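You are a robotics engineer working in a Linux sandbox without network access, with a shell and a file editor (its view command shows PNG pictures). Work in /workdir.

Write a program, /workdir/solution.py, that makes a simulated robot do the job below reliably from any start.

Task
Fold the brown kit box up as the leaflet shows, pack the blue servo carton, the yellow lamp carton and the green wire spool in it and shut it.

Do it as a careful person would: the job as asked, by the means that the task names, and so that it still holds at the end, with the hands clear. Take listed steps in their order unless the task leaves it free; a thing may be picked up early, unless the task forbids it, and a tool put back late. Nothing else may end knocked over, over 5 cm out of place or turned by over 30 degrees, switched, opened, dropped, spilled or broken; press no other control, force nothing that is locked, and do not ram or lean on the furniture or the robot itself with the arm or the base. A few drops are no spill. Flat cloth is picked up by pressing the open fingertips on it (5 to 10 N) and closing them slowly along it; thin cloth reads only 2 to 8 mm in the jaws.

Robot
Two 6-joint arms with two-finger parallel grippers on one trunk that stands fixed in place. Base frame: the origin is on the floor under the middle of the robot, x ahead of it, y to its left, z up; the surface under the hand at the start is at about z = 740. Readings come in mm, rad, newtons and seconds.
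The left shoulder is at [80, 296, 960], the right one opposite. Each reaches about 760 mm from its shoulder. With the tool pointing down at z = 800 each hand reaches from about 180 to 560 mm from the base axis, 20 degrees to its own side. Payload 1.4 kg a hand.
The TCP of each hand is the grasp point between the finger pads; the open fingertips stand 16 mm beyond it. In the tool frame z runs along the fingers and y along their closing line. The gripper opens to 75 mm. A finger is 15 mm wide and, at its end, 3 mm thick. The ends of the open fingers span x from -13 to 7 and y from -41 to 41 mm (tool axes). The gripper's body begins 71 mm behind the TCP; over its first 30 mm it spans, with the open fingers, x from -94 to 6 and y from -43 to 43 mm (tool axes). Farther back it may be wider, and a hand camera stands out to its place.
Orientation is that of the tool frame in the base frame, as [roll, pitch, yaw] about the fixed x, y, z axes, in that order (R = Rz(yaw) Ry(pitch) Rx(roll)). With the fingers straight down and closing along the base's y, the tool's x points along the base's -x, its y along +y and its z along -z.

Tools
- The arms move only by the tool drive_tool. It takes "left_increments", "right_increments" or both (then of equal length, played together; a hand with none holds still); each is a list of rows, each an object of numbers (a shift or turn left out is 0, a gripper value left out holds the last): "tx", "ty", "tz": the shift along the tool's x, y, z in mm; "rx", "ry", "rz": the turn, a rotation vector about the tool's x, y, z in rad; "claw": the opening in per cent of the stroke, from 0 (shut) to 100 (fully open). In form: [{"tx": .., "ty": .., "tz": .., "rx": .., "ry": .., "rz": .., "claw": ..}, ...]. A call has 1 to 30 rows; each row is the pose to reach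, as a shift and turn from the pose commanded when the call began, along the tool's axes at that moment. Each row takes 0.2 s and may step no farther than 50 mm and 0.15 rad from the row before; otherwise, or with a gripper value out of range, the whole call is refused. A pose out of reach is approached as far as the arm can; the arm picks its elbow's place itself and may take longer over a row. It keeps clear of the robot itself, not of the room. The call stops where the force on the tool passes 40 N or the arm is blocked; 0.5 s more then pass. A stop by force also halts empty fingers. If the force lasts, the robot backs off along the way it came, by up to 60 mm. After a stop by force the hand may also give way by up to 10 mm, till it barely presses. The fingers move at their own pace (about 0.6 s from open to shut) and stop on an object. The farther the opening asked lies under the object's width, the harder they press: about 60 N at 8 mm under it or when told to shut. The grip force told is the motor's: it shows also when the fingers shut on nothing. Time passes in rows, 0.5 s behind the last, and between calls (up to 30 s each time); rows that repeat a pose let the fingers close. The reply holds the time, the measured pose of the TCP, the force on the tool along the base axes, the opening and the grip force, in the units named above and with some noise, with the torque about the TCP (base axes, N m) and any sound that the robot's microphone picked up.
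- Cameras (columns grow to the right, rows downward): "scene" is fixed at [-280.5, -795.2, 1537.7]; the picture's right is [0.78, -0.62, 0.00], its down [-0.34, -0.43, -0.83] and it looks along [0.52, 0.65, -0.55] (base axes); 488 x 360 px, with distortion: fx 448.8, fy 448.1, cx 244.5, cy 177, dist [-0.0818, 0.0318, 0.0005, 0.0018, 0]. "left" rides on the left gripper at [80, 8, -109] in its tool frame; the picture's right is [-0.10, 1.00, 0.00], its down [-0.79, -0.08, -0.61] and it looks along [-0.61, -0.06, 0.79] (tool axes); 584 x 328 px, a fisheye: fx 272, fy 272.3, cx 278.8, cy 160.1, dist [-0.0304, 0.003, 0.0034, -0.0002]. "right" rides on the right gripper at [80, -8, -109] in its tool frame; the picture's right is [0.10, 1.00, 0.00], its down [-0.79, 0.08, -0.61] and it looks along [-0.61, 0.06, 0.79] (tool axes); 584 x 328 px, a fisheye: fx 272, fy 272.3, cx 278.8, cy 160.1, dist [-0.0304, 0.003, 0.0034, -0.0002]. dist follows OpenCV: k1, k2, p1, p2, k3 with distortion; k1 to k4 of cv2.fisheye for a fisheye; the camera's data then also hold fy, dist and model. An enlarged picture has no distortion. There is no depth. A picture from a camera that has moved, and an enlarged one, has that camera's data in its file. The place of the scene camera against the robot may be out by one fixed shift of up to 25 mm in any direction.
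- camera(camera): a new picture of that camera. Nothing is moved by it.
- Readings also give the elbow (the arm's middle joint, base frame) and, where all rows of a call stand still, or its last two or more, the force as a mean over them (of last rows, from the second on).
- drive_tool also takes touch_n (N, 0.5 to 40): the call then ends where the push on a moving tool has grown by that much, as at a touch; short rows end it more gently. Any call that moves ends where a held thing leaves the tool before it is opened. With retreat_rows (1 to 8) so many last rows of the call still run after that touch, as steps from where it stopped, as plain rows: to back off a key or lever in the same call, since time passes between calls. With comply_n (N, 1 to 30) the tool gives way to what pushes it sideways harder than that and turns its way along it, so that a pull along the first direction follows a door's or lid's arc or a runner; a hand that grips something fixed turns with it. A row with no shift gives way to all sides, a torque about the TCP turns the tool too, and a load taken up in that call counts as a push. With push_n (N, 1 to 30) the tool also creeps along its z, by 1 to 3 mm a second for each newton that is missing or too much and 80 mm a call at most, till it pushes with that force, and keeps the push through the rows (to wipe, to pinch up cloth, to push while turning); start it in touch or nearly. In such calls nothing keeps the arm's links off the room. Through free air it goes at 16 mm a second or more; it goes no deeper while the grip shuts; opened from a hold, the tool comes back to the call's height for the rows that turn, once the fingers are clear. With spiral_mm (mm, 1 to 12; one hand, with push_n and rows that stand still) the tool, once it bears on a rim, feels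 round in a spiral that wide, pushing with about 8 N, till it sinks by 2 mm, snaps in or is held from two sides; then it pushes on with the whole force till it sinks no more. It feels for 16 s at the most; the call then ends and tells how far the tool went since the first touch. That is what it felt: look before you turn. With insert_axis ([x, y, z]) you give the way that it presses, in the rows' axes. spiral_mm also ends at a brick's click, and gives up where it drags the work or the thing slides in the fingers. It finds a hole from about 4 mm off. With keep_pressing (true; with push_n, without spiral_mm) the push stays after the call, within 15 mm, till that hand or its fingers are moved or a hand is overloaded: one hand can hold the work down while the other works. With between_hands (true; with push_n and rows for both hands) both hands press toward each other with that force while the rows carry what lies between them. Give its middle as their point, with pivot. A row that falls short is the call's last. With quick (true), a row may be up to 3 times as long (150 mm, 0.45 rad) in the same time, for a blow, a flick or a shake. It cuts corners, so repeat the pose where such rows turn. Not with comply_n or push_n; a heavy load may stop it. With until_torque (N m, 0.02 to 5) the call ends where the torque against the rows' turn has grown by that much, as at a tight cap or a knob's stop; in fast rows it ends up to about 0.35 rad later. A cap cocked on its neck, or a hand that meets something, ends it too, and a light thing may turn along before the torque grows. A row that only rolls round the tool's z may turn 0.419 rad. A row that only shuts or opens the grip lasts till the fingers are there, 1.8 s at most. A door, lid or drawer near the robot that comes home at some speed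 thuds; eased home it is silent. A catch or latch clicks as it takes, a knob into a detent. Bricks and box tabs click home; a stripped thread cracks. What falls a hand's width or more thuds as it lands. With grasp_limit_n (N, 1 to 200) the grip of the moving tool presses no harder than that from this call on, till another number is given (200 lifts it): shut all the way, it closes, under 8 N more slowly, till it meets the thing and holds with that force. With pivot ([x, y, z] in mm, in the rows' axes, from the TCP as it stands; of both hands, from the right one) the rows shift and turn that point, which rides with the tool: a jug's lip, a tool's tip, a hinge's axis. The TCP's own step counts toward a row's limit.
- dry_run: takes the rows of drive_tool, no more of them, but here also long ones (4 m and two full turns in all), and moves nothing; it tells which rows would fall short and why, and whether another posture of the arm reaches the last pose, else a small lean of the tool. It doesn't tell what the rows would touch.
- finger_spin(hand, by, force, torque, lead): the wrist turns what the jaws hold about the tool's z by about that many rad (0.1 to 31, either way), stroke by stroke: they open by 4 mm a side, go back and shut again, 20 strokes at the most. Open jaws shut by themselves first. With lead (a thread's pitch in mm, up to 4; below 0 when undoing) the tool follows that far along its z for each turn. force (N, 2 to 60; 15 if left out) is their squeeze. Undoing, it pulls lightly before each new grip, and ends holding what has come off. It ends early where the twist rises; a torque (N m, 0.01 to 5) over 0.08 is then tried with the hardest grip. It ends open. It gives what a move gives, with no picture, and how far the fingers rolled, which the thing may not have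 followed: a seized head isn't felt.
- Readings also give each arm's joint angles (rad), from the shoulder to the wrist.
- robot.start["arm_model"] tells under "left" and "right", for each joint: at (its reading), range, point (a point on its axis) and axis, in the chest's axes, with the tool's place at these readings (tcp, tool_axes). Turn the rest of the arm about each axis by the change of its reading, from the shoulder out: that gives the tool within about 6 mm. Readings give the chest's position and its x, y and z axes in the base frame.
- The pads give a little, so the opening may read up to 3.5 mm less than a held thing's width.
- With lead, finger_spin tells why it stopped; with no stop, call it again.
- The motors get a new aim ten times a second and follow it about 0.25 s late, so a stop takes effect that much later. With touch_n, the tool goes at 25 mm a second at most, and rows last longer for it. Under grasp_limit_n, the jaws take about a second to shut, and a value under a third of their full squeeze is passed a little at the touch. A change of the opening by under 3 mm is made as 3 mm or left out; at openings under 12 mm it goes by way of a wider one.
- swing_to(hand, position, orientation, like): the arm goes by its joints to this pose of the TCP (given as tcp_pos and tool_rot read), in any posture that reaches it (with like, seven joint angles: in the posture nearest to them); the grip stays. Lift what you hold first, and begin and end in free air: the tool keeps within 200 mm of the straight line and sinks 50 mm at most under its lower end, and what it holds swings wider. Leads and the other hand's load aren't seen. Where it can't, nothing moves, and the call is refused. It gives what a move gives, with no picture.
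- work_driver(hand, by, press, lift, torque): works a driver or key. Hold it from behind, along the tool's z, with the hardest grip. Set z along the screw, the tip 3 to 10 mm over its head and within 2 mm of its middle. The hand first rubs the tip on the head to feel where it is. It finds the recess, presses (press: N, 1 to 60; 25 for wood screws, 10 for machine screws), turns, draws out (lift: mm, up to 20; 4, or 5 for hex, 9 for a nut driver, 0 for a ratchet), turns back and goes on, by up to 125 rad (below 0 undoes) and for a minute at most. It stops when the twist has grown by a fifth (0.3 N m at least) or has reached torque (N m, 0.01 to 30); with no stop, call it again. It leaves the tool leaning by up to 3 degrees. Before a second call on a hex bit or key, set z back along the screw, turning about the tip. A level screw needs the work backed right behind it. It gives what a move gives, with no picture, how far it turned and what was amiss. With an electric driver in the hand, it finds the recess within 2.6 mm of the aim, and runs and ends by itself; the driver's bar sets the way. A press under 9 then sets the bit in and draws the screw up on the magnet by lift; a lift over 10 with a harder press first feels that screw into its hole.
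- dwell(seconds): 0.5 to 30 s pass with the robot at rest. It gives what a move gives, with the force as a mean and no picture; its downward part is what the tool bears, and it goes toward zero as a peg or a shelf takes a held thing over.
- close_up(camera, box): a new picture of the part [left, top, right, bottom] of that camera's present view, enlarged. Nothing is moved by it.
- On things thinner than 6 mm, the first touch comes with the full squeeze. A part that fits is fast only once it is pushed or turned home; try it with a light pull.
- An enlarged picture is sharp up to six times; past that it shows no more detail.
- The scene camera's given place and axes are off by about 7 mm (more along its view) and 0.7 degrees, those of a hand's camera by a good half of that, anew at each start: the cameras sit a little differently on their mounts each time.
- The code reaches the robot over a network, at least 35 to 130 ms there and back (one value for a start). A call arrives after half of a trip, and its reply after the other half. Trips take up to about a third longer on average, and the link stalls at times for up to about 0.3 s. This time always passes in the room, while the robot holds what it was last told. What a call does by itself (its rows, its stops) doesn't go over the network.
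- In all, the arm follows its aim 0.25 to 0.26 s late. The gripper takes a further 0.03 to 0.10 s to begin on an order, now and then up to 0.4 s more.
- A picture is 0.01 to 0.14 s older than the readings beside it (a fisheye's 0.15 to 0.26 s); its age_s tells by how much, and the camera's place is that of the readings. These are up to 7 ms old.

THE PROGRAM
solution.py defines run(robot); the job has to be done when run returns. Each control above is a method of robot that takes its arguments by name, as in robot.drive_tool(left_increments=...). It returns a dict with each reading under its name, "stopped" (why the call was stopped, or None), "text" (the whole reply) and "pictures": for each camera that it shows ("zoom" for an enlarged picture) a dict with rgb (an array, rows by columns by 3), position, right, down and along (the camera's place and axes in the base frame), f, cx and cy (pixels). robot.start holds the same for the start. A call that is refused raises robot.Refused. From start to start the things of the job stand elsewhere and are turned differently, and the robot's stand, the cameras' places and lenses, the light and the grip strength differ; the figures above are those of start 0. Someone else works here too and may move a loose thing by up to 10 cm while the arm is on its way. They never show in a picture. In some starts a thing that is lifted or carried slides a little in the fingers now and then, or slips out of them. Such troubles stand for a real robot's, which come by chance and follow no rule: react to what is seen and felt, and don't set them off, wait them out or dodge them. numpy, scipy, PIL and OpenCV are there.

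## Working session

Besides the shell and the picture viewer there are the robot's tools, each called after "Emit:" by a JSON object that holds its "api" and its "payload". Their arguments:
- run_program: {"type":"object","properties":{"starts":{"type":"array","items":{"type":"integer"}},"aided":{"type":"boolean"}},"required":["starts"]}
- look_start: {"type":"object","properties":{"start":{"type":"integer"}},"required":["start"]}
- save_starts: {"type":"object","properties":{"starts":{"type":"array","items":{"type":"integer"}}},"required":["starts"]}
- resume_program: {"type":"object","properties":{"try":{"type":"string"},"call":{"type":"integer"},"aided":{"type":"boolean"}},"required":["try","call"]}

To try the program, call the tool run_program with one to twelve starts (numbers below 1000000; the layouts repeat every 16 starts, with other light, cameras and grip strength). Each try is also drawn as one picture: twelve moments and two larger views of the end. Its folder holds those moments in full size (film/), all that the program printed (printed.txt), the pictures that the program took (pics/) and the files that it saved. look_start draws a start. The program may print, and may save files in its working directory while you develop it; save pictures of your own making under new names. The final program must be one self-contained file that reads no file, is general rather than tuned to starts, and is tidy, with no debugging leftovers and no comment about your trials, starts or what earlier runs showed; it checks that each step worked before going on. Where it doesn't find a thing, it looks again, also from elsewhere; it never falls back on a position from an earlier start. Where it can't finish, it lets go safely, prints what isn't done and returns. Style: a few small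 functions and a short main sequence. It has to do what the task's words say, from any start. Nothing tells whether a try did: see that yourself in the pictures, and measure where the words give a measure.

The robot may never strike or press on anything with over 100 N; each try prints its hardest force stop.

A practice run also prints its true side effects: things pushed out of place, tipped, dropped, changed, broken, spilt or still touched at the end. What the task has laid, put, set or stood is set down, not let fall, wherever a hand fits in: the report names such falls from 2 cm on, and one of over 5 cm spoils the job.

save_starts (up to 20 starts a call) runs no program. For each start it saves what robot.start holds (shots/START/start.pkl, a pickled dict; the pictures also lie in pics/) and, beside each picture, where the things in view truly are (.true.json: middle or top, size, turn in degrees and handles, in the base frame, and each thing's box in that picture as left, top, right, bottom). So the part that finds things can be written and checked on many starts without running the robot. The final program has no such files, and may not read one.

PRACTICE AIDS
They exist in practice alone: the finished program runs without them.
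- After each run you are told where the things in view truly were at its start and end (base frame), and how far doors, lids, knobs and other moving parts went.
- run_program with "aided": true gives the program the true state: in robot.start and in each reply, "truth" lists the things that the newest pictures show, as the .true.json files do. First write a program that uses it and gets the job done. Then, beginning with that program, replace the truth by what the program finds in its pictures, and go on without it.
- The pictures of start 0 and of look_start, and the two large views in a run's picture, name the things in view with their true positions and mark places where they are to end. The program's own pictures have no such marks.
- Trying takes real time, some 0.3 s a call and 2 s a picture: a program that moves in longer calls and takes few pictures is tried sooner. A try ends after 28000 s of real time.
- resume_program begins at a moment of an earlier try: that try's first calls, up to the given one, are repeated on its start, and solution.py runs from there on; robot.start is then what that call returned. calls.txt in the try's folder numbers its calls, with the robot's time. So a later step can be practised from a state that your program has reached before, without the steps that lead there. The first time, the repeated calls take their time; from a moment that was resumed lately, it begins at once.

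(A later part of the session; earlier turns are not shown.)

```bash
cd /workdir/dev; cat p4_hand.py; cat p3_box.py; cat x_common.py
```

```text
# ---------------------------------------------------------------- the hands

FURNITURE = {"table": Block(np.eye(4), (-2000, -2000, 0), (2000, 2000, TABLE_Z)),
             "shelf": Block(np.eye(4), (-200, -445, 805), (162, 445, 885)),
             "left post": Block(np.eye(4), (10, 250, 885), (115, 350, 1000)),
             "right post": Block(np.eye(4), (10, -350, 885), (115, -250, 1000))}


class Trouble(Exception):
    """A move did not work, or cannot be done as things stand."""


class Stage(NamedTuple):
    """A moment in a hand's work: the box's state, the tool's pose or a choice of poses, its opening and its push."""
    box: Box
    pose: np.ndarray
    width: float = 0
    force: np.ndarray = np.zeros(3)


class Work(NamedTuple):
    """A choice of paths for a hand: their stages for a given box, what the fingers may touch, and each path's cost."""
    stages_for: Callable
    touched: list
    cost: np.ndarray

    def path(self, box, n):
        return [stage._replace(pose=stage.pose[n]) for stage in self.stages_for(box)]


def linger(rows, count):
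    return rows + rows[-1:] * count


class Hand:
    """One arm. Poses are true poses in the base frame; the readings' errors are calibrated out."""

    STIFFNESS = np.array([80.0, 80.0, 80.0, 10.0, 10.0, 10.0])
    FLEX = np.array([0, 0.0005, 0.002, 0.008, 0.008, 0])
    FRICTION = np.array([0.003, 0.006, 0.004, 0.003, 0.003, 0.004])
    MOST_YIELD = 0.29

    def __init__(self, rig, side):
        start = rig.robot.start
        self.rig, self.side, self.nominal, self.chain = rig, side, Chain(start, side), Chain(start, side)
        self.lead, self.load = np.zeros((2, 6))
        self.command = self.reading()
        self.goal, self.width, self.unsure = self.pose(), self.opening(), True
        self.mount = inv(self.reading()) @ camera_pose(start["pictures"][side])
        self.lens = start["pictures"][side]
        self.grey = table_grey(self.lens["rgb"])

    @property
    def other(self):
        return self.rig.hands[self.side == "left"]

    def pointing(self, position, tilt, roll):
        """The pose in which the fingers point down and, by the tilt, away from the arm's base."""
        away = np.asarray(position)[..., :2] - self.chain.base
        heading = np.degrees(np.arctan2(away[..., 1], away[..., 0]))
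        return frame(position, rot(Z, heading) @ rot(Y, 180 - tilt) @ rot(Z, roll))

    def reading(self):
        rotation = Rotation.from_euler("xyz", self.rig.reply[self.side + "_tool_rot"])
        return frame(self.rig.reply[self.side + "_tcp_pos"], rotation.as_matrix())

    def opening(self):
        return self.rig.reply[self.side + "_gripper_width"]

    def balls(self, pose=None):
        return self.chain.balls(self.goal if pose is None else pose, self.width)

    def torque(self):
        """What the joints press with, from how far they trail their command."""
        lag = self.nominal.solve(self.command)[0] - self.nominal.solve(self.reading())[0]
        return self.STIFFNESS * (lag - np.clip(lag, -0.008, 0.008))

    def pose(self, reading=None):
        """The true pose now, or for an earlier reading in free air."""
        reading, torque = (self.reading(), self.torque()) if reading is None else (reading, 0)
        q = self.nominal.solve(reading)[0]
        return self.chain.pose(q + self.FLEX * (self.chain.gravity(q) - torque)) @ inv(self.nominal.pose(q)) @ reading

    def command_for(self, pose):
        q = self.chain.solve(pose)[0]
        aim = q - self.FLEX * (self.chain.gravity(q) - self.load) + self.lead + self.load / self.STIFFNESS
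        return self.nominal.pose(aim) @ inv(self.chain.pose(q)) @ pose

    def plan(self, pose, width=None, force=(0, 0, 0), point=(0, 0, TIP_Z), step=20.0):
        """Commands and openings that lead to a pose in which the tool's point presses with a force.

        Each joint is led by what its friction holds it back, and by what it yields under the force."""
        width = self.width if width is None else width
        q, end = self.chain.solve(self.goal)[0], self.chain.solve(pose)[0]
        J = self.chain.jacobian(end)
        load = J.T @ np.r_[force, np.cross(pose[:3, :3] @ point, force)] / 1000
        load /= max(1, norm(J[3:] @ (load / self.STIFFNESS)) / self.MOST_YIELD)
        d, give = log6(inv(self.goal) @ pose), J @ ((load - self.load) / self.STIFFNESS)
        count = int(max((norm(d[:3]) + norm(give[:3])) / step, (norm(d[3:]) + norm(give[3:])) / min(0.125, step * 0.008),
                        abs(width - self.width) / 40)) + 1
        start, rows = (self.goal, self.load, self.width), []
        for k in np.arange(1, count + 1) / count:
            self.goal = start[0] @ exp6(d * k)
            self.load, self.width = start[1] + k * (load - start[1]), start[2] + k * (width - start[2])
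            last, q = q, self.chain.solve(self.goal)[0]
            self.lead = np.clip(self.lead + 2 * (q - last), -self.FRICTION, self.FRICTION)
            rows.append((self.command_for(self.goal), self.width))
        return rows

    def increments(self, rows):
        steps = [[*log6(inv(self.command) @ command), np.clip(width / 0.75, 0, 100)] for command, width in rows]
        self.command = rows[-1][0]
        return {self.side + "_increments": [dict(zip(("tx", "ty", "tz", "rx", "ry", "rz", "claw"), map(float, s))) for s in steps]}

    def drive(self, rows, grip=200, others=()):
        """Play the rows, along with those of the other hand; False where the robot stopped them."""
        count = max(len(rows), len(others))
        jobs = [(hand, own + own[-1:] * (count - len(own))) for hand, own in ((self, rows), (self.other, others)) if own]
        for k in range(0, count, 30):
            call = {key: value for hand, own in jobs for key, value in hand.increments(own[k:k + 30]).items()}
            self.rig.ask("drive_tool", **call, grasp_limit_n=grip)
            cut = [hand for hand, _ in jobs if self.rig.reply["stopped"] or f"{hand.side} hand out of reach" in self.rig.reply["text"]]
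            for hand in cut:
                hand.command, hand.load, hand.unsure = hand.reading(), np.zeros(6), True
                hand.goal = hand.pose()
            if cut:
                return False
        return True

    def shortfall(self, point):
        """The force that would take the tool's point the rest of the way to its goal."""
        J = self.chain.jacobian(self.chain.solve(self.goal)[0])
        J = J[:3] + np.cross(J[3:].T, self.goal[:3, :3] @ point).T
        return np.linalg.solve(J / self.STIFFNESS @ J.T / 1000, apply(self.goal, point) - apply(self.pose(), point))

    def move(self, *poses, grip=200, **how):
        return self.drive([row for pose in poses for row in self.plan(pose, **how)], grip)

    def swing(self, pose):
        """Go through free air by the joints; this also makes the commanded pose known."""
        self.goal, self.unsure, (self.lead, self.load) = pose, False, np.zeros((2, 6))
        self.command = self.command_for(pose)
        self.rig.ask("swing_to", hand=self.side, position=self.command[:3, 3].tolist(),
                     orientation=Rotation.from_matrix(self.command[:3, :3]).as_euler("xyz").tolist())

    def clearance(self, poses, width, box, touched=()):
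        """Least distance to the box and the other things; the fingers may touch the named ones."""
        balls, blocks = self.chain.balls(poses, width)[..., :-Chain.UPPER_BALLS, :], {**box.blocks(), **self.rig.things}
        near = distances(blocks.values(), balls[..., :3])
        near[..., :Chain.FINGER_BALLS, [name in touched for name in blocks]] = np.inf
        return (near.min(-1) - balls[..., 3]).min(-1)

    def shortlist(self, stages, touched, cost, least=-np.inf, margin=6):
        """The paths through the stages that this arm can follow, best first, and their ease: 1 is easy, 0 is at a limit.

        Their ease less their cost is above the least."""
        q, room = self.chain.solve(np.stack([stage.pose for stage in stages], 1))
        ease = np.minimum(np.minimum(room / 0.3, (2.55 - q[..., 2]) / 0.4).min(-1), 1)
        ease[abs(np.diff(q, axis=1)).max((1, 2)) > 2] = 0
        order = np.argsort(cost - ease + self.rig.random.uniform(0, 0.1, len(ease)))
        floor = np.maximum(0, least + cost)
        order, found = order[(ease > floor)[order]], np.zeros(0, int)
        while len(order) and len(found) < 150:
            some, order = order[:200], order[200:]
            for box, poses, width, force in stages:
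                if not len(some):
                    break
                ease[some] = np.minimum(ease[some], self.clearance(poses[some], width, box, touched) / margin)
                some = some[(ease > floor)[some] & ((force[2] > -8) | (self.rig.inland(poses[some, :3, 3]) > 45))]
            found = np.r_[found, some]
        found = found[np.argsort((cost - ease)[found])]
        return found, ease[found]

    def route(self, pose, width):
        """Poses along a way by the joints that keeps clear of everything; two bends in it are tried here and there."""
        start, end = self.chain.solve(self.goal)[0], self.chain.solve(pose)[0]
        avoid, random = self.other.balls(), self.rig.random
        bends, best = np.linspace(start, end, 5)[[1, 3]], (np.inf, None)
        for trial in range(300):
            tried = bends + (trial > 0) * random.normal(0, random.choice((0.05, 0.15, 0.35)), (2, 6)) * random.permutation((trial % 2, 1))[:, None]
            stops = [start, *np.clip(tried, self.chain.low + 0.08, self.chain.high - 0.08), end]
            T = np.concatenate([[self.goal], *map(self.chain.sweep, stops, stops[1:])])
            free = np.minimum(self.clearance(T, width, self.rig.box), gap(self.chain.balls(T, width), avoid) - 20)
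            steps = np.arange(len(T))
            lack = np.minimum(25, np.minimum(free[0] + 2 * steps, free[-1] + 2 * steps[::-1]) - 4) - free
            if lack.clip(0).sum() + len(T) / 2 < best[0]:
                bends, best = tried, (lack.clip(0).sum() + len(T) / 2, lack.max(), [*T[1:-1], pose])
            if best[1] <= 0:
                break
        return best[2] if best[1] < 15 else None

    def travel(self, pose, width=None, first=False):
        """Go to a pose by a free way. An idle other hand makes room for that, unless this one has to go first."""
        for step in (37, 37, 20, 10):
            width = self.width if width is None else width
            way = self.route(pose, width)
            if way is None and not first and not self.other.load.any():
                self.other.park(True)
            elif way and self.move(*way, width=width, step=step):
                return self.swing(pose) if self.unsure else None
        raise Trouble(f"no free way for the {self.side} hand")

    def park(self, first=False):
        homes = self.pointing(np.array([(250, 400, 1000), (250, 320, 1010), (270, 240, 1020)]) * (1, -self.chain.sign, 1), 0, 0)
        home = homes[self.clearance(homes, 75, self.rig.box).clip(max=35).argmax()]
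        if norm(log6(inv(self.goal) @ home)) > 1:
            self.travel(home, first=first)

    def let_go(self):
        """If the hand is at something, open it a little and draw it back along its fingers."""
        self.command, self.load, self.unsure = self.reading(), np.zeros(6), True
        self.goal, self.width = self.pose(), self.opening()
        if self.clearance(self.goal, self.width, self.rig.box) < 8:
            self.drive(linger(self.plan(self.goal, min(self.width + 20, 75)), 2))
            self.move(frame(20 * Z) @ self.goal @ frame(-45 * Z))

    def sight(self, pose):
        return Sight(self.lens, pose @ self.mount, np.vstack([self.balls(pose), self.other.balls()]))

    def view(self):
        self.rig.ask("dwell", seconds=0.5)
        picture, pose = self.rig.robot.camera(camera=self.side)["pictures"][self.side], self.pose()
        return View(picture, pose @ self.mount, np.vstack([self.balls(pose), self.other.balls()]), self.grey)


class Rig:
    """The robot, its last readings, and what is known of the box, the table and the things on it."""

    def __init__(self, robot):
        self.robot, self.reply, self.random = robot, robot.start, np.random.default_rng(0)
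        self.box, self.doubt, self.locked = Box(np.eye(4)), dict.fromkeys(CREASES, 0.0), {}
        self.things, self.edge, self.clicks = dict(FURNITURE), np.eye(4), 0
        self.hands = [Hand(self, "left"), Hand(self, "right")]

    def ask(self, control, **arguments):
        self.reply = getattr(self.robot, control)(**arguments)
        self.clicks += self.reply["text"].count("click")

    def inland(self, points):
        """How far beyond the table's near edge the points lie."""
        return apply(inv(self.edge), points)[..., 0]


# ---------------------------------------------------------------- the box

CARD = 3.0


def strip(*half):
    """A panel that is symmetric about the blank's long axis, from its right half."""
    return [*half, *[(-x, y) for x, y in half[::-1]]]


# Name: parent, a point on the crease, the way from the crease into the flat panel, outline. The box frame lies
# under the middle of the base, with x toward the right side and y toward the lid.
PANELS = {
    "base": (None, (0, 0), (1, 0), strip((91.5, -81.5), (91.5, 81.5))),
    "front wall": ("base", (0, -81.5), (0, -1), strip((92.2, -129.5), (92.2, -81.5))),
    "wall top": ("front wall", (0, -129.5), (0, -1), strip((88.6, -136.4), (89, -129.5))),
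    "inner wall": ("wall top", (0, -136.4), (0, -1),
                   strip((33, -182.1), (35, -185.2), (65, -185.2), (67, -182.1), (85.9, -182.1), (88.6, -136.4))),
    "back wall": ("base", (0, 81.5), (0, 1), strip((91.4, 81.5), (91.4, 130))),
    "lid": ("back wall", (0, 130), (0, 1), strip((87.4, 130), (87.4, 282.8))),
    "lid flap": ("lid", (0, 282.8), (0, 1), strip((82, 282.8), (70.4, 322.7))),
}
for word, s in (("right", 1), ("left", -1)):
    for name, parent, crease, way, outline in (
            ("side", "base", (91.5, 0), (1, 0), [(91.5, -78.4), (139.5, -78.4), (139.5, 78.4), (91.5, 78.4)]),
            ("front ear", word + " side", (116, -78.4), (0, -1),
             [(95.1, -137.8), (127.6, -137.8), (137.6, -117.7), (137.6, -78.4), (95.1, -78.4)]),
            ("back ear", word + " side", (116, 78.4), (0, 1),
             [(94.8, 78.4), (137.5, 78.4), (137.5, 114.1), (127.4, 134.2), (94.8, 134.2)]),
            ("lid wing", "lid", (87.4, 220), (1, 0), [(87.4, 136.1), (95.3, 138.5), (103.7, 144.2), (112.4, 154.4), (120.4, 167.4),
                                                      (126.8, 180.8), (126.8, 260.8), (87.4, 276.2)])):
        PANELS[f"{word} {name}"] = (parent, (s * crease[0], crease[1]), (s * way[0], way[1]), [(s * x, y) for x, y in outline[::s]])


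def crease_frame(name):
    """A panel's frame in the flat blank: x from its crease into it, y along the crease, z out of its inner face."""
    _, point, way, _ = PANELS[name]
    return frame((*point, CARD / 2), np.c_[(*way, 0), np.cross(Z, (*way, 0)), Z])


CREASES = list(PANELS)[1:]
JOINTS = {name: (inv(crease_frame(parent)) if parent else np.eye(4)) @ crease_frame(name) for name, (parent, *_) in PANELS.items()}
OUTLINES = {name: apply(inv(crease_frame(name)), [(x, y, CARD / 2) for x, y in PANELS[name][3]]) for name in PANELS}
BOUNDS = {name: (points.min(0) - CARD / 2 * Z, points.max(0) + CARD / 2 * Z) for name, points in OUTLINES.items()}


class Box:
    """Where the box stands and how far each crease is folded, in degrees."""

    def __init__(self, pose, angles=None):
        self.pose, self.angles = pose, {**dict.fromkeys(PANELS, 0.0), **(angles or {})}

    def folded(self, angles):
        return Box(self.pose, {**self.angles, **angles})

    def at(self, pose):
        return Box(pose, self.angles)

    def changed(self, change):
        """The box shifted along its x and y, turned, and with each crease folded further."""
        return Box(self.pose @ level(*change[:3]),
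                   {name: self.angles[name] + more for name, more in zip(CREASES, change[3:])})

    @cached_property
    def frames(self):
        frames, turns = {None: self.pose}, frame(rotation=rot(-Y, [self.angles[name] for name in PANELS]))
        for (name, (parent, *_)), turn in zip(PANELS.items(), turns):
            frames[name] = frames[parent] @ JOINTS[name] @ turn
        return {name: frames[name] for name in PANELS}

    def frame(self, name, angle=None):
        """A panel's frame in the base frame; with an angle, as if its own crease were folded that far."""
        return self.frames[name] if angle is None else self.frames[name] @ frame(rotation=rot(-Y, angle - self.angles[name]))

    def blocks(self):
        return {name: Block(pose, *BOUNDS[name]) for name, pose in self.frames.items()}

import pickle, time, os
np.set_printoptions(precision=1,suppress=True,linewidth=200)
LOG=[]; TRUE={}; TRACE=[]
def truth(rig):
    r=rig.reply
    for t in r.get('truth',[]):
        n=t['name'][14:] or 'base'
        if t['name'].startswith('brown kit box') and n in PANELS:
            if 'moves' in t: TRUE[n]=t['now']
            if n=='base': TRUE['pose']=frame([t['centre'][0],t['centre'][1],740],rot(Z,t['yaw']))
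        elif t['name'] in ITEMS and 'centre' in t: TRUE[t['name']]=(t['centre'],t['yaw'],t['tilt'])
    if 'pose' not in TRUE: return rig.box
    b=Box(TRUE['pose'],{k:v for k,v in TRUE.items() if k in PANELS})
    pts=[(apply(inv(b.pose)@b.frame(n),(BOUNDS[n][0]+BOUNDS[n][1])/2),t['centre']) for t in r.get('truth',[]) for n in [t['name'][14:]] if t['name'].startswith('brown kit box') and n in ('lid','lid flap','inner wall','front wall','back wall') and 'centre' in t]
    num=den=0
    for p,c in pts:
        d=apply(inv(b.pose),c); num+=p[0]*d[1]-p[1]*d[0]; den+=p[:2]@p[:2]
    b.pose=b.pose@frame(rotation=rot(Z,np.degrees(num/(den+100**2))))
    return b
SHORT={''.join(w[0] for w in k.split()):k for k in PANELS}
def show(b): return ' '.join(f'{s}{b.angles[k]:.0f}' for s,k in SHORT.items() if abs(b.angles[k])>2.5)
def where(T): return '(%.0f,%.0f,%.0f)'%(*T[:2,3],yaw_of(T)%360)
def rig_axes(h): return h.rig.box.pose[:3,:3]
def differ(a,b,least=2.5): return ' '.join(f'{s}{a.angles[k]:.0f}' for s,k in SHORT.items() if abs(a.angles[k]-b.angles[k])>least)
def trace(h,tag):
    r=h.rig.reply
    if 'truth' in r: print('     .',tag,f"w{h.opening():.0f}"*(h.opening()>1),(r['stopped'] or '')[:30],differ(truth(h.rig),h.rig.box))
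def log_view(hand,view,fit):
    rig=hand.rig; t=truth(rig); pic=dict(view.picture); pic['rgb']=cv2.imencode('.jpg',pic['rgb'],[1,97])[1]
    LOG.append(dict(side=hand.side,pic=pic,pose=hand.pose(),reading=hand.reading(),mount=hand.mount,grey=hand.grey,true=(t.pose,t.angles),prior=(rig.box.pose,rig.box.angles),doubt=dict(rig.doubt),clock=rig.reply['clock'],
        fit=fit and (fit.box.pose,fit.box.angles,fit.camera),balls=[h.chain.balls(h.pose(),h.opening()) for h in rig.hands]))
    bad=fit and fit.misses>1.5*fit.matches+4
    if fit: print(f'    see{len(LOG)-1} {hand.side[0]} t{rig.reply["clock"]:.0f} {sum(fit.matches)}/{sum(fit.misses)}',where(fit.box.pose),differ(fit.box,rig.box),'| true',where(t.pose),differ(t,fit.box,3.5),'| amiss'*any(bad),*[s for s,b in zip(SHORT,bad) if b])
    else: print(f'    see{len(LOG)-1} nothing')
def save_state(rig,name='state.pkl'):
    d={k:v for k,v in rig.__dict__.items() if k not in('robot','hands','box','reply')}; d['things']={k:tuple(v) for k,v in rig.things.items()}
    pickle.dump(([{k:v for k,v in h.__dict__.items() if k not in('rig','chain','nominal')} for h in rig.hands],(rig.box.pose,rig.box.angles),[h.chain.__dict__ for h in rig.hands],d,TRUE),open(name,'wb'))
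def mark(rig,tag):
    rig.ask('dwell',seconds=.55); save_state(rig,tag+'.pkl'); print('MARK',tag,round(rig.reply['clock'],1),where(rig.box.pose),show(rig.box))
def load_state(robot,path):
    ds,B,cs,d,T=pickle.load(open('/workdir/runs/'+path,'rb')); rig=Rig.__new__(Rig); rig.robot=robot; rig.hands=[]
    rig.reply=robot.dwell(seconds=.5)
    for e,c in zip(ds,cs):
        h=Hand.__new__(Hand); h.__dict__.update(e); h.rig=rig; h.chain=Chain.__new__(Chain); h.chain.__dict__.update(c); h.nominal=copy(h.chain); h.nominal.offsets=np.zeros(6); h.nominal.stand=np.eye(4); rig.hands.append(h)
    rig.locked={}; rig.__dict__.update(d); TRUE.update(T); rig.box=Box(*B); rig.things={k:Block(*v) for k,v in rig.things.items()}
    RIG[:]=[rig]; return rig
RIG=[]
def new_rig(robot):
    RIG[:]=[Rig(robot)]; return RIG[0]
def run(robot):
    try: main(Spy(robot))
    except Trouble as e: print('TROUBLE',e)
    finally:
        pickle.dump(LOG,open('log.pkl','wb'))
        if RIG: mark(RIG[0],'end')
class Spy:
    """prints what the robot says beyond its readings"""
    def __init__(s,robot): s.r=robot; s.start=robot.start; s.Refused=robot.Refused
    def __getattr__(s,name):
        f=getattr(s.r,name)
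        def g(**k):
            r=f(**k)
            if name in('drive_tool','swing_to'):
                odd=[l for l in r['text'].split('\n') if l.strip() and not l.startswith(('clock','left_','right_','chest','truth','stops so far')) and 'joints allow' not in l]
                if odd: print('  SAYS',r['clock'],' | '.join(odd)[:200])
            return r
        return g
_out=open('dev.txt','w',buffering=1) if '/workdir/dev' not in os.getcwd() else None
_print=print
def print(*a,**k): _print(*a,**k,file=_out)
def resumed(robot,runs='06[8-9]*'):
    """the state at the mark whose time is that of robot.start"""
    import glob,re
    now=robot.start['clock']; p0=robot.start['left_tcp_pos']
    hits=[(abs(float(l.split()[2])-now),f,l) for f in glob.glob(f'/workdir/runs/{runs}/dev.txt') for l in open(f) if l.startswith('MARK')]
    _,f,l=min(hits); tag=l.split()[1]; run=f.split('/')[-2]; print('resumed',run,l.strip())
    rig=load_state(robot,f'{run}/{tag}.pkl')
    if [m for m in open(f) if m.startswith('MARK '+tag)][-1]!=l:
        x,y,a=eval(l.split()[3]); rig.box=Box(level(x,y,a,TABLE_Z),{SHORT[k]:float(v) for k,v in re.findall(r' ([a-z]+)(-?\d+)',l.split(')')[1])}); rig.locked={}; rig.clicks=0; TRUE.clear()
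        rig.doubt=dict.fromkeys(CREASES,3.)
        for h in rig.hands:
            h.command,h.load,h.unsure=h.reading(),np.zeros(6),True; h.goal,h.width=h.pose(),h.opening(); h.swing(h.goal)
    return rig
def variant():
    return int(open('/workdir/dev/counter').read())
```

```bash
cd /workdir/dev; cat p5_see.py
```

```text
# ---------------------------------------------------------------- views

def table_grey(rgb):
    """The colour cast of a camera, from the bright and dull parts of its picture."""
    pixels = rgb.reshape(-1, 3) + 1.0
    light = pixels.mean(1)
    grey = np.median(pixels[(light > np.median(light)) & (pixels[:, 0] < 1.35 * pixels[:, 2]) & (pixels.max(1) < 248)], 0)
    return grey / grey.mean()


def parts_with(mask, seeds):
    """The connected parts of a mask that hold a seed."""
    _, labels = cv2.connectedComponents(mask.astype(np.uint8))
    return np.isin(labels, labels[seeds & mask])


SHELF_BALLS = np.c_[(*grid((120, 70, 10), np.arange(-405, 406, 27), 845, 50),)]


class Sight:
    """A camera at a pose, and the part of its picture that the shelf and the balls of the arms leave clear."""

    def __init__(self, picture, camera, arms):
        self.picture, self.camera = picture, camera
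        self.clear = np.pad(np.ones(np.subtract(picture["rgb"].shape[:2], 8), np.uint8), 4)
        balls = np.vstack([arms, SHELF_BALLS])
        centres = apply(inv(camera), balls[:, :3])
        far = norm(centres, axis=1)
        circles = np.c_[project(picture, centres), 1.1 * picture["f"] * np.arcsin(np.minimum(balls[:, 3] / far, 1))]
        for x, y, radius in circles[(far > balls[:, 3] + 25) & (centres[:, 2] > 0.15 * far)].round().astype(int).tolist():
            cv2.circle(self.clear, (x, y), radius, 0, -1)

    def pixels(self, points):
        return project(self.picture, apply(inv(self.camera), points))

    def read(self, image, points):
        """The image's values at points in the room; zero where these do not show."""
        local = apply(inv(self.camera), points)
        x, y = np.moveaxis(np.clip(project(self.picture, local) + 0.5, 0, np.subtract(image.shape[::-1], 1)).astype(int), -1, 0)
        return image[y, x] * self.clear[y, x] * (local[..., 2] > 0.5 * norm(local, axis=-1))

    def shows(self, points):
        return self.read(self.clear, points) > 0


class View(Sight):
    """A picture, sorted by colours."""

    def __init__(self, picture, camera, arms, grey):
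        super().__init__(picture, camera, arms)
        red, green, blue = cv2.split(cv2.GaussianBlur((picture["rgb"] / grey).astype(np.float32), (0, 0), 0.7) + 3)
        self.light, self.warmth = (red + green + blue) / 3, red - blue
        warm, lush, lit = np.log(red / blue), np.log(green / red), self.light > 22
        yellowish = lit & (warm > 0.13) & (abs(red - green - 0.2 * self.warmth) < 0.15 * self.warmth + 1)
        self.colours = {"brown": lit & (warm > 0.17) & (lush < -0.24 * warm) & (lush > -0.55 * warm),
                        "yellow": parts_with(yellowish, (warm > 0.9) & (lush > -0.2 * warm)),
                        "blue": lit & (warm < -0.17) & (blue > 1.05 * green),
                        "green": lit & (lush > 0.24) & (green > 1.08 * blue),
                        "white": (self.light > 0.5 * np.percentile(self.light, 88)) & (abs(warm) < 0.17) & (lush < 0.045)}
        self.card = cv2.GaussianBlur(self.colours["brown"] - 1.0 * self.colours["white"], (0, 0), 1.5)


def search(rig, score, around, spread, count):
    """The pose on the table that scores best, by trials spread about a pose and then ever closer round the best ones."""
    x = rig.random.uniform(-1, 1, (count, 3)) * spread
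    for share in 1.5 / count ** (1 / 3) * 0.55 ** np.arange(7):
        best = x[np.argsort(-score(around @ level(*x.T)))[:30]]
        x = np.vstack([best, *(best + rig.random.normal(0, share, (15, *best.shape)) * spread)])
    return around @ level(*best[0])


def locate(rig, views, points, weights, around, spread):
    """Where a thing stands whose points of weight 1 are brown and those of weight -1 white; None if it does not show."""
    def score(poses):
        return sum(view.read(view.card, apply(poses, points)) for view in views) @ weights

    pose = search(rig, score, around, spread, int(np.clip(np.prod(spread) / 2000, 1000, 1.2e6 / len(points))))
    seen = sum(view.shows(apply(pose, points)) for view in views) @ abs(weights)
    return pose if seen > 0.2 * abs(weights).sum() and score(pose) > 0.45 * seen else None


# ---------------------------------------------------------------- seeing the box

def edge_samples():
    """Points along all the panels' outlines: the panel's number, the point and the outline's direction in its frame."""
    rows = [(k, a + t * (b - a), unit(b - a)) for k, outline in enumerate(OUTLINES.values())
            for a, b in zip(outline, np.roll(outline, -1, 0)) for t in np.arange(3, norm(b - a) - 1, 6) / norm(b - a)]
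    return map(np.array, zip(*rows))


def hangs_on(panel, crease):
    return panel is not None and (panel == crease or hangs_on(PANELS[panel][0], crease))


EDGE_PANEL, EDGE_POINT, EDGE_WAY = edge_samples()
HANGS_ON = np.array([[hangs_on(panel, crease) for crease in CREASES] for panel in PANELS])
STENCILS = np.array([cv2.fillPoly(np.zeros((220, 280), np.uint8), [(outline[:, :2] + 110).round().astype(int)], 1)
                     for outline in OUTLINES.values()])
POSE_DOUBT, CAMERA_DOUBT, UNSEEN = (3.0, 3.0, 1.0), (1.0, 1.0, 1.0, 0.3, 0.3, 0.3), 15.0


def surface(box, step):
    """Points spread over all the box's panels, in its own frame."""
    points = []
    for name, stencil in zip(PANELS, STENCILS):
        y, x = step * np.array(np.nonzero(stencil[5::step, 5::step])) - 105
        points.append(apply(inv(box.pose) @ box.frame(name), np.c_[x, y, 0 * x]))
    return np.vstack(points)


def locate_box(rig, views, box, spread):
    points = surface(box, 21)
    return locate(rig, views, points, np.ones(len(points)), box.pose, spread)


def first_hit(frames, eye, points):
    """The panel that each ray from the eye through the points meets first, or -1, and how far behind its point."""
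    local = inv(frames)
    origin, rays = apply(local, eye)[:, None], unit(points - eye) @ np.swapaxes(local[:, :3, :3], 1, 2)
    far = -origin[..., 2] / (rays[..., 2] + 1e-9)
    x, y = np.moveaxis(np.clip(origin[..., :2] + far[..., None] * rays[..., :2] + 110.5, 0, (279, 219)).astype(int), -1, 0)
    far = np.where((far > 0) & (STENCILS[np.arange(len(frames))[:, None], y, x] > 0), far, np.inf)
    return np.where(far.min(0) < np.inf, far.argmin(0), -1), far.min(0) - norm(points - eye, axis=-1)


def visible_edges(sight, box):
    """The box's edges that show: their panels, points, directions across them, a pixel's size there, whether card
    lies behind, and how far they shift with the box's pose, its creases and the camera's pose."""
    frames, eye = np.array([*box.frames.values()]), sight.camera[:3, 3]
    own = frames[EDGE_PANEL]
    points, along = ((own[:, :3, :3] @ v[..., None])[..., 0] for v in (EDGE_POINT, EDGE_WAY))
    normal, ray = own[:, :3, 2], points + own[:, :3, 3] - eye
    outward = np.cross(along, normal)
    points = eye + ray - CARD / 2 * normal * np.sign(dot(normal, ray) * dot(outward, ray))[:, None]
    across, size = unit(np.cross(along, ray)), norm(ray, axis=1) / sight.picture["f"]
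    across *= np.sign(dot(across, outward))[:, None]
    inner, depth = first_hit(frames, eye, points - across * (2.5 * size + CARD / 2 * abs(dot(across, normal)))[:, None])
    outer, behind = first_hit(frames, eye, points + across * (2.5 * size + 1)[:, None])
    contrast = (outer < 0) | (behind * abs(dot(unit(ray), frames[outer, :3, 2])) > 7)
    seen = ((inner == EDGE_PANEL) | (depth > 8)) & contrast & sight.shows(points) & (abs(dot(along, unit(ray))) < 0.93)
    points, across = points[seen], across[seen]

    def turning(pivots, axes):
        return np.radians(np.einsum("npk,pk->np", np.cross(points[:, None] - pivots, across[:, None]), axes))

    shift = np.c_[across @ box.pose[:3, :2], turning(box.pose[None, :3, 3], Z[None]),
                  turning(frames[1:, :3, 3], -frames[1:, :3, 1]) * HANGS_ON[EDGE_PANEL[seen]],
                  -across @ sight.camera[:3, :3], -turning(eye[None], sight.camera[:3, :3].T)]
    return EDGE_PANEL[seen], points, across, size[seen], outer[seen] >= 0, shift


def edge_noise(size, on_card):
    return 0.4 + size * (0.4 + 0.5 * on_card)


def edge_offsets(view, points, across, size, on_card, spread):
    """How far across from each point the picture shows an edge, or nan; the spread tells how far off it may be."""
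    reach = np.ceil(min(30, 2 + 2.5 * np.max(spread / size, initial=0)))
    steps = np.arange(-reach, reach + 0.1, 0.5) * size[:, None]
    pixels = view.pixels(points[:, None] + steps[..., None] * across[:, None])
    light, warmth = sample(view.light, pixels), sample(view.warmth, pixels)
    fall = np.where(on_card[:, None], abs(light[:, :-4] - light[:, 4:]), warmth[:, :-4] - warmth[:, 4:])
    a, b, c, steps = fall[:, :-2], fall[:, 1:-1], fall[:, 2:], steps[:, 3:-3]
    strength = b / (np.minimum(light[:, :-6], light[:, 6:]) + 10) / (1 + on_card[:, None])
    merit = (b >= a) * (b > c) * (strength > 0.055) * np.sqrt(strength.clip(0, 0.25)) * np.exp(-0.5 * (steps / spread[:, None]) ** 2)
    best = np.arange(len(points)), merit.argmax(1)
    offsets = steps[best] + size / 4 * ((a - c) / np.minimum(a - 2 * b + c, -1e-6))[best]
    return np.where(merit[best] > 0.01, offsets, np.nan)


class Fit(NamedTuple):
    """A box fitted to a picture, with the camera's pose, the covariance that is left, and each panel's edge points that match and miss."""
    box: Box
    camera: np.ndarray
    covariance: np.ndarray
    matches: np.ndarray
    misses: np.ndarray

    @property
    def merit(self):
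        return sum(self.matches - 0.6 * self.misses)

    def beats(self, count, ratio):
        return sum(self.matches) > max(count, ratio * sum(self.misses))

    @property
    def good(self):
        return self.beats(40, 1.2)


def fit_box(view, box, doubt, used=np.ones(len(PANELS), bool), shares=(0.7, 0.45, 0.25, 0.12, 0.06, 0.03, 0)):
    """Fit the box's pose, its creases and the camera's pose to the edges in a view. The doubt tells how far off
    each of them may be, in mm and degrees, and the shares how much of that each round searches."""
    view, camera, x = copy(view), view.camera, 0 * doubt
    for share in shares:
        view.camera, fitted = camera @ exp6(np.r_[x[-6:-3], np.radians(x[-3:])]), box.changed(x[:-6])
        panels, points, across, size, on_card, shift = visible_edges(view, fitted)
        noise, vague = edge_noise(size, on_card), share * norm(shift * doubt, axis=1)
        offsets = edge_offsets(view, points, across, size, on_card, np.hypot(vague, 2 * noise))
        wanted, step = np.nan_to_num(offsets), 0 * x
        for scale in (1, 0.5, 0.3, 0.3):
            weights = (np.isfinite(offsets) & used[panels]) / (np.hypot(noise, scale * vague) ** 2 + (wanted - shift @ step) ** 2) / 3
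            information = shift.T @ (weights[:, None] * shift) + np.diag(doubt ** -2.0)
            step = np.linalg.solve(information, shift.T @ (weights * wanted) - x / doubt ** 2)
        x = x + step
    matched = abs(offsets - shift @ step) < 1.2 * noise
    return Fit(box.changed(x[:-6]), camera @ exp6(np.r_[x[-6:-3], np.radians(x[-3:])]), inv(information),
               *(np.bincount(panels[some], minlength=len(PANELS)) for some in (matched, ~matched)))


def doubts(rig):
    """How far off the box's pose, its creases and a camera's pose may be. While a crease is in doubt, so is the pose."""
    creases = np.maximum([rig.doubt[name] * (name not in rig.locked) for name in CREASES], 1.0)
    return np.r_[np.array(POSE_DOUBT) * (3 if creases.max() > 10 else 1), creases, CAMERA_DOUBT]


def agreement(view, box):
    """How well the box's edges lie on those of the picture."""
    _, points, across, size, on_card, _ = visible_edges(view, box)
    near = 1.5 * edge_noise(size, on_card)
    return np.where(abs(edge_offsets(view, points, across, size, on_card, near)) < near, 1, -0.6).sum()


def best_fit(view, box, doubt):
    """Fit the box; a crease that may be far off is first left out of it, then tried at all its angles."""
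    view, vague, angles = copy(view), doubt[3:-6] > 10, np.arange(-20, 161, 3.0)
    first = fit_box(view, box, doubt, ~HANGS_ON[:, vague].any(1))
    if not vague.any():
        return first
    view.camera, found = first.camera, first.box
    for name in np.array(CREASES)[vague]:
        scores = [agreement(view, found.folded({name: angle})) - min(abs(angle - box.angles[name]) / 5, 5) for angle in angles]
        found = found.folded({name: angles[np.argmax(scores)]})
    return max(fit_box(view, found, doubt, shares=(0.3, 0.15, 0.07, 0.03, 0)), fit_box(view, box, doubt), key=lambda fit: fit.merit)


def make_out(rig, view, box, slack=1):
    """The best fit of a box to a view, where it was or else where it has got to; the slack widens the doubt of its pose."""
    fit = best_fit(view, box, np.r_[slack * doubts(rig)[:3], doubts(rig)[3:]])
    for enough, spread in ((4, (120, 120, 40)), (1, (200, 200, 120))):
        pose = None if fit.beats(40, enough) else locate_box(rig, [view], box, spread)
        moved = fit if pose is None else best_fit(view, box.at(pose), np.r_[9, 9, 3, doubts(rig)[3:]])
        fit = moved if moved.beats(40, 1.5) and moved.merit > fit.merit + 15 else fit
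    return fit


def doubts_left(rig, fit):
    """How far off each crease may still be after a fit."""
    amiss = (fit.misses > 1.5 * fit.matches + 4)[1:]
    unproven = (doubts(rig)[3:-6] > 10) & (fit.matches @ HANGS_ON < np.maximum(8, 1.5 * fit.misses @ HANGS_ON))
    return dict(zip(CREASES, np.where(amiss | unproven, UNSEEN, np.sqrt(np.diag(fit.covariance)[3:-6]))))


def observe(hand):
    """Look from where the hand is and correct what is known of the box, if the view shows it well; gives the fit."""
    rig, view = hand.rig, hand.view()
    fit = make_out(rig, view, rig.box)
    log_view(hand, view, fit)
    if fit.good:
        rig.doubt = doubts_left(rig, fit)
        rig.box = fit.box.folded({name: rig.box.angles[name] for name in CREASES if rig.doubt[name] > 10} | rig.locked)
    return fit


def confirm(hand):
    """Look once more before touching the box, which someone may have moved."""
    planned, fit = hand.rig.box.pose, observe(hand)
    off = log6(inv(planned) @ hand.rig.box.pose)
    if norm(off[:2]) > 15 or abs(off[5]) > 0.09 or sum(fit.misses) > 1.2 * sum(fit.matches) + 25:
        raise Trouble("the box is not where it was")


def information(sight, box):
    """How much a view would tell of the box's pose, its creases and the camera's pose."""
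    *_, size, on_card, shift = visible_edges(sight, box)
    shift = shift / (edge_noise(size, on_card) * (2 + on_card))[:, None]
    return shift.T @ shift


def viewpoints(hand, targets, near, far, margin):
    """Free poses from which the hand's camera looks at one of the targets, and their joint angles."""
    random, count = hand.rig.random, 1200
    targets = random.choice(targets, count)
    turns = rot(random.normal(size=(count, 3)), random.uniform(0, 35, count)) @ hand.pointing(targets, *random.uniform((-15, -120), (55, 120), (count, 2)).T)[:, :3, :3]
    poses = frame(targets, turns) @ frame(-apply(hand.mount, np.outer(random.uniform(near, far, count), (0, -0.28, 0.96))))
    q, room = hand.chain.solve(poses)
    poses = poses[(room > 0.15) & (q[:, 2] < 2.4)]
    poses = poses[np.minimum(hand.clearance(poses, hand.width, hand.rig.box), gap(hand.chain.balls(poses, hand.width), hand.other.balls()) - 25) > margin]
    return poses, hand.chain.solve(poses)[0]


def face(hand, names, elsewhere):
    """Go where the box's pose and the named creases show best, if wanted away from where the hand is."""
    rig, chosen = hand.rig, [0, 1, 2, *(3 + CREASES.index(name) for name in names)]

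    def doubt_left(pose):
        left = np.diag(inv(information(hand.sight(pose), rig.box) + np.diag(doubts(rig) ** -2.0)))
        return left[chosen].sum() ** 0.5

    poses, q = viewpoints(hand, [apply(rig.box.frame(name), np.mean(BOUNDS[name], 0)) for name in ("base", *names)], 190, 340, 25)
    way = abs(q - hand.chain.solve(hand.goal)[0]).max(-1)
    options = [(doubt_left(poses[n]) + 0.4 * way[n], n) for n in np.flatnonzero(way > 0.3 * elsewhere)[:50]]
    if options:
        hand.travel(poses[min(options)[1]])


def inspect(hand, *names):
    """Look at the box from the best places until its pose and the named creases are known well."""
    rig = hand.rig
    for attempt in range(6):
        if attempt:
            hand = hand.other if attempt % 2 == 0 else hand
            hand.other.park()
            rig.doubt.update({name: UNSEEN + 4 * attempt for name in names if rig.doubt[name] > 7})
        face(hand, names, attempt > 0)
        if observe(hand).good and all(rig.doubt[name] < 4.5 + 0.5 * attempt for name in names):
            return
    raise Trouble("the box cannot be made out")


def tell_apart(hand, *states):
    """Which of these sets of angles the box shows best, looking from several places if that is not plain."""
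    rig, merits = hand.rig, np.zeros(len(states))
    rig.doubt = {name: 6 if name in states[0] else 3 for name in CREASES}
    for attempt in range(4):
        face(hand, [*states[0]][:3], attempt > 0)
        view = hand.view()
        fits = [make_out(rig, view, rig.box.folded(state), 3) for state in states]
        log_view(hand, view, max(fits, key=lambda fit: fit.merit))
        merits += [fit.merit for fit in fits]
        print('  apart', merits)
        if merits.max() - np.sort(merits)[-2] > 40:
            break
    rig.box = fits[merits.argmax()].box
    return states[merits.argmax()]


def review(hand, angles):
    """Note the angles that a move should have left, and look how they are."""
    rig = hand.rig
    rig.box = rig.box.folded(angles | rig.locked)
    rig.doubt = {name: UNSEEN if name in angles else max(rig.doubt[name], 3) for name in CREASES}
    inspect(hand, *angles)
```

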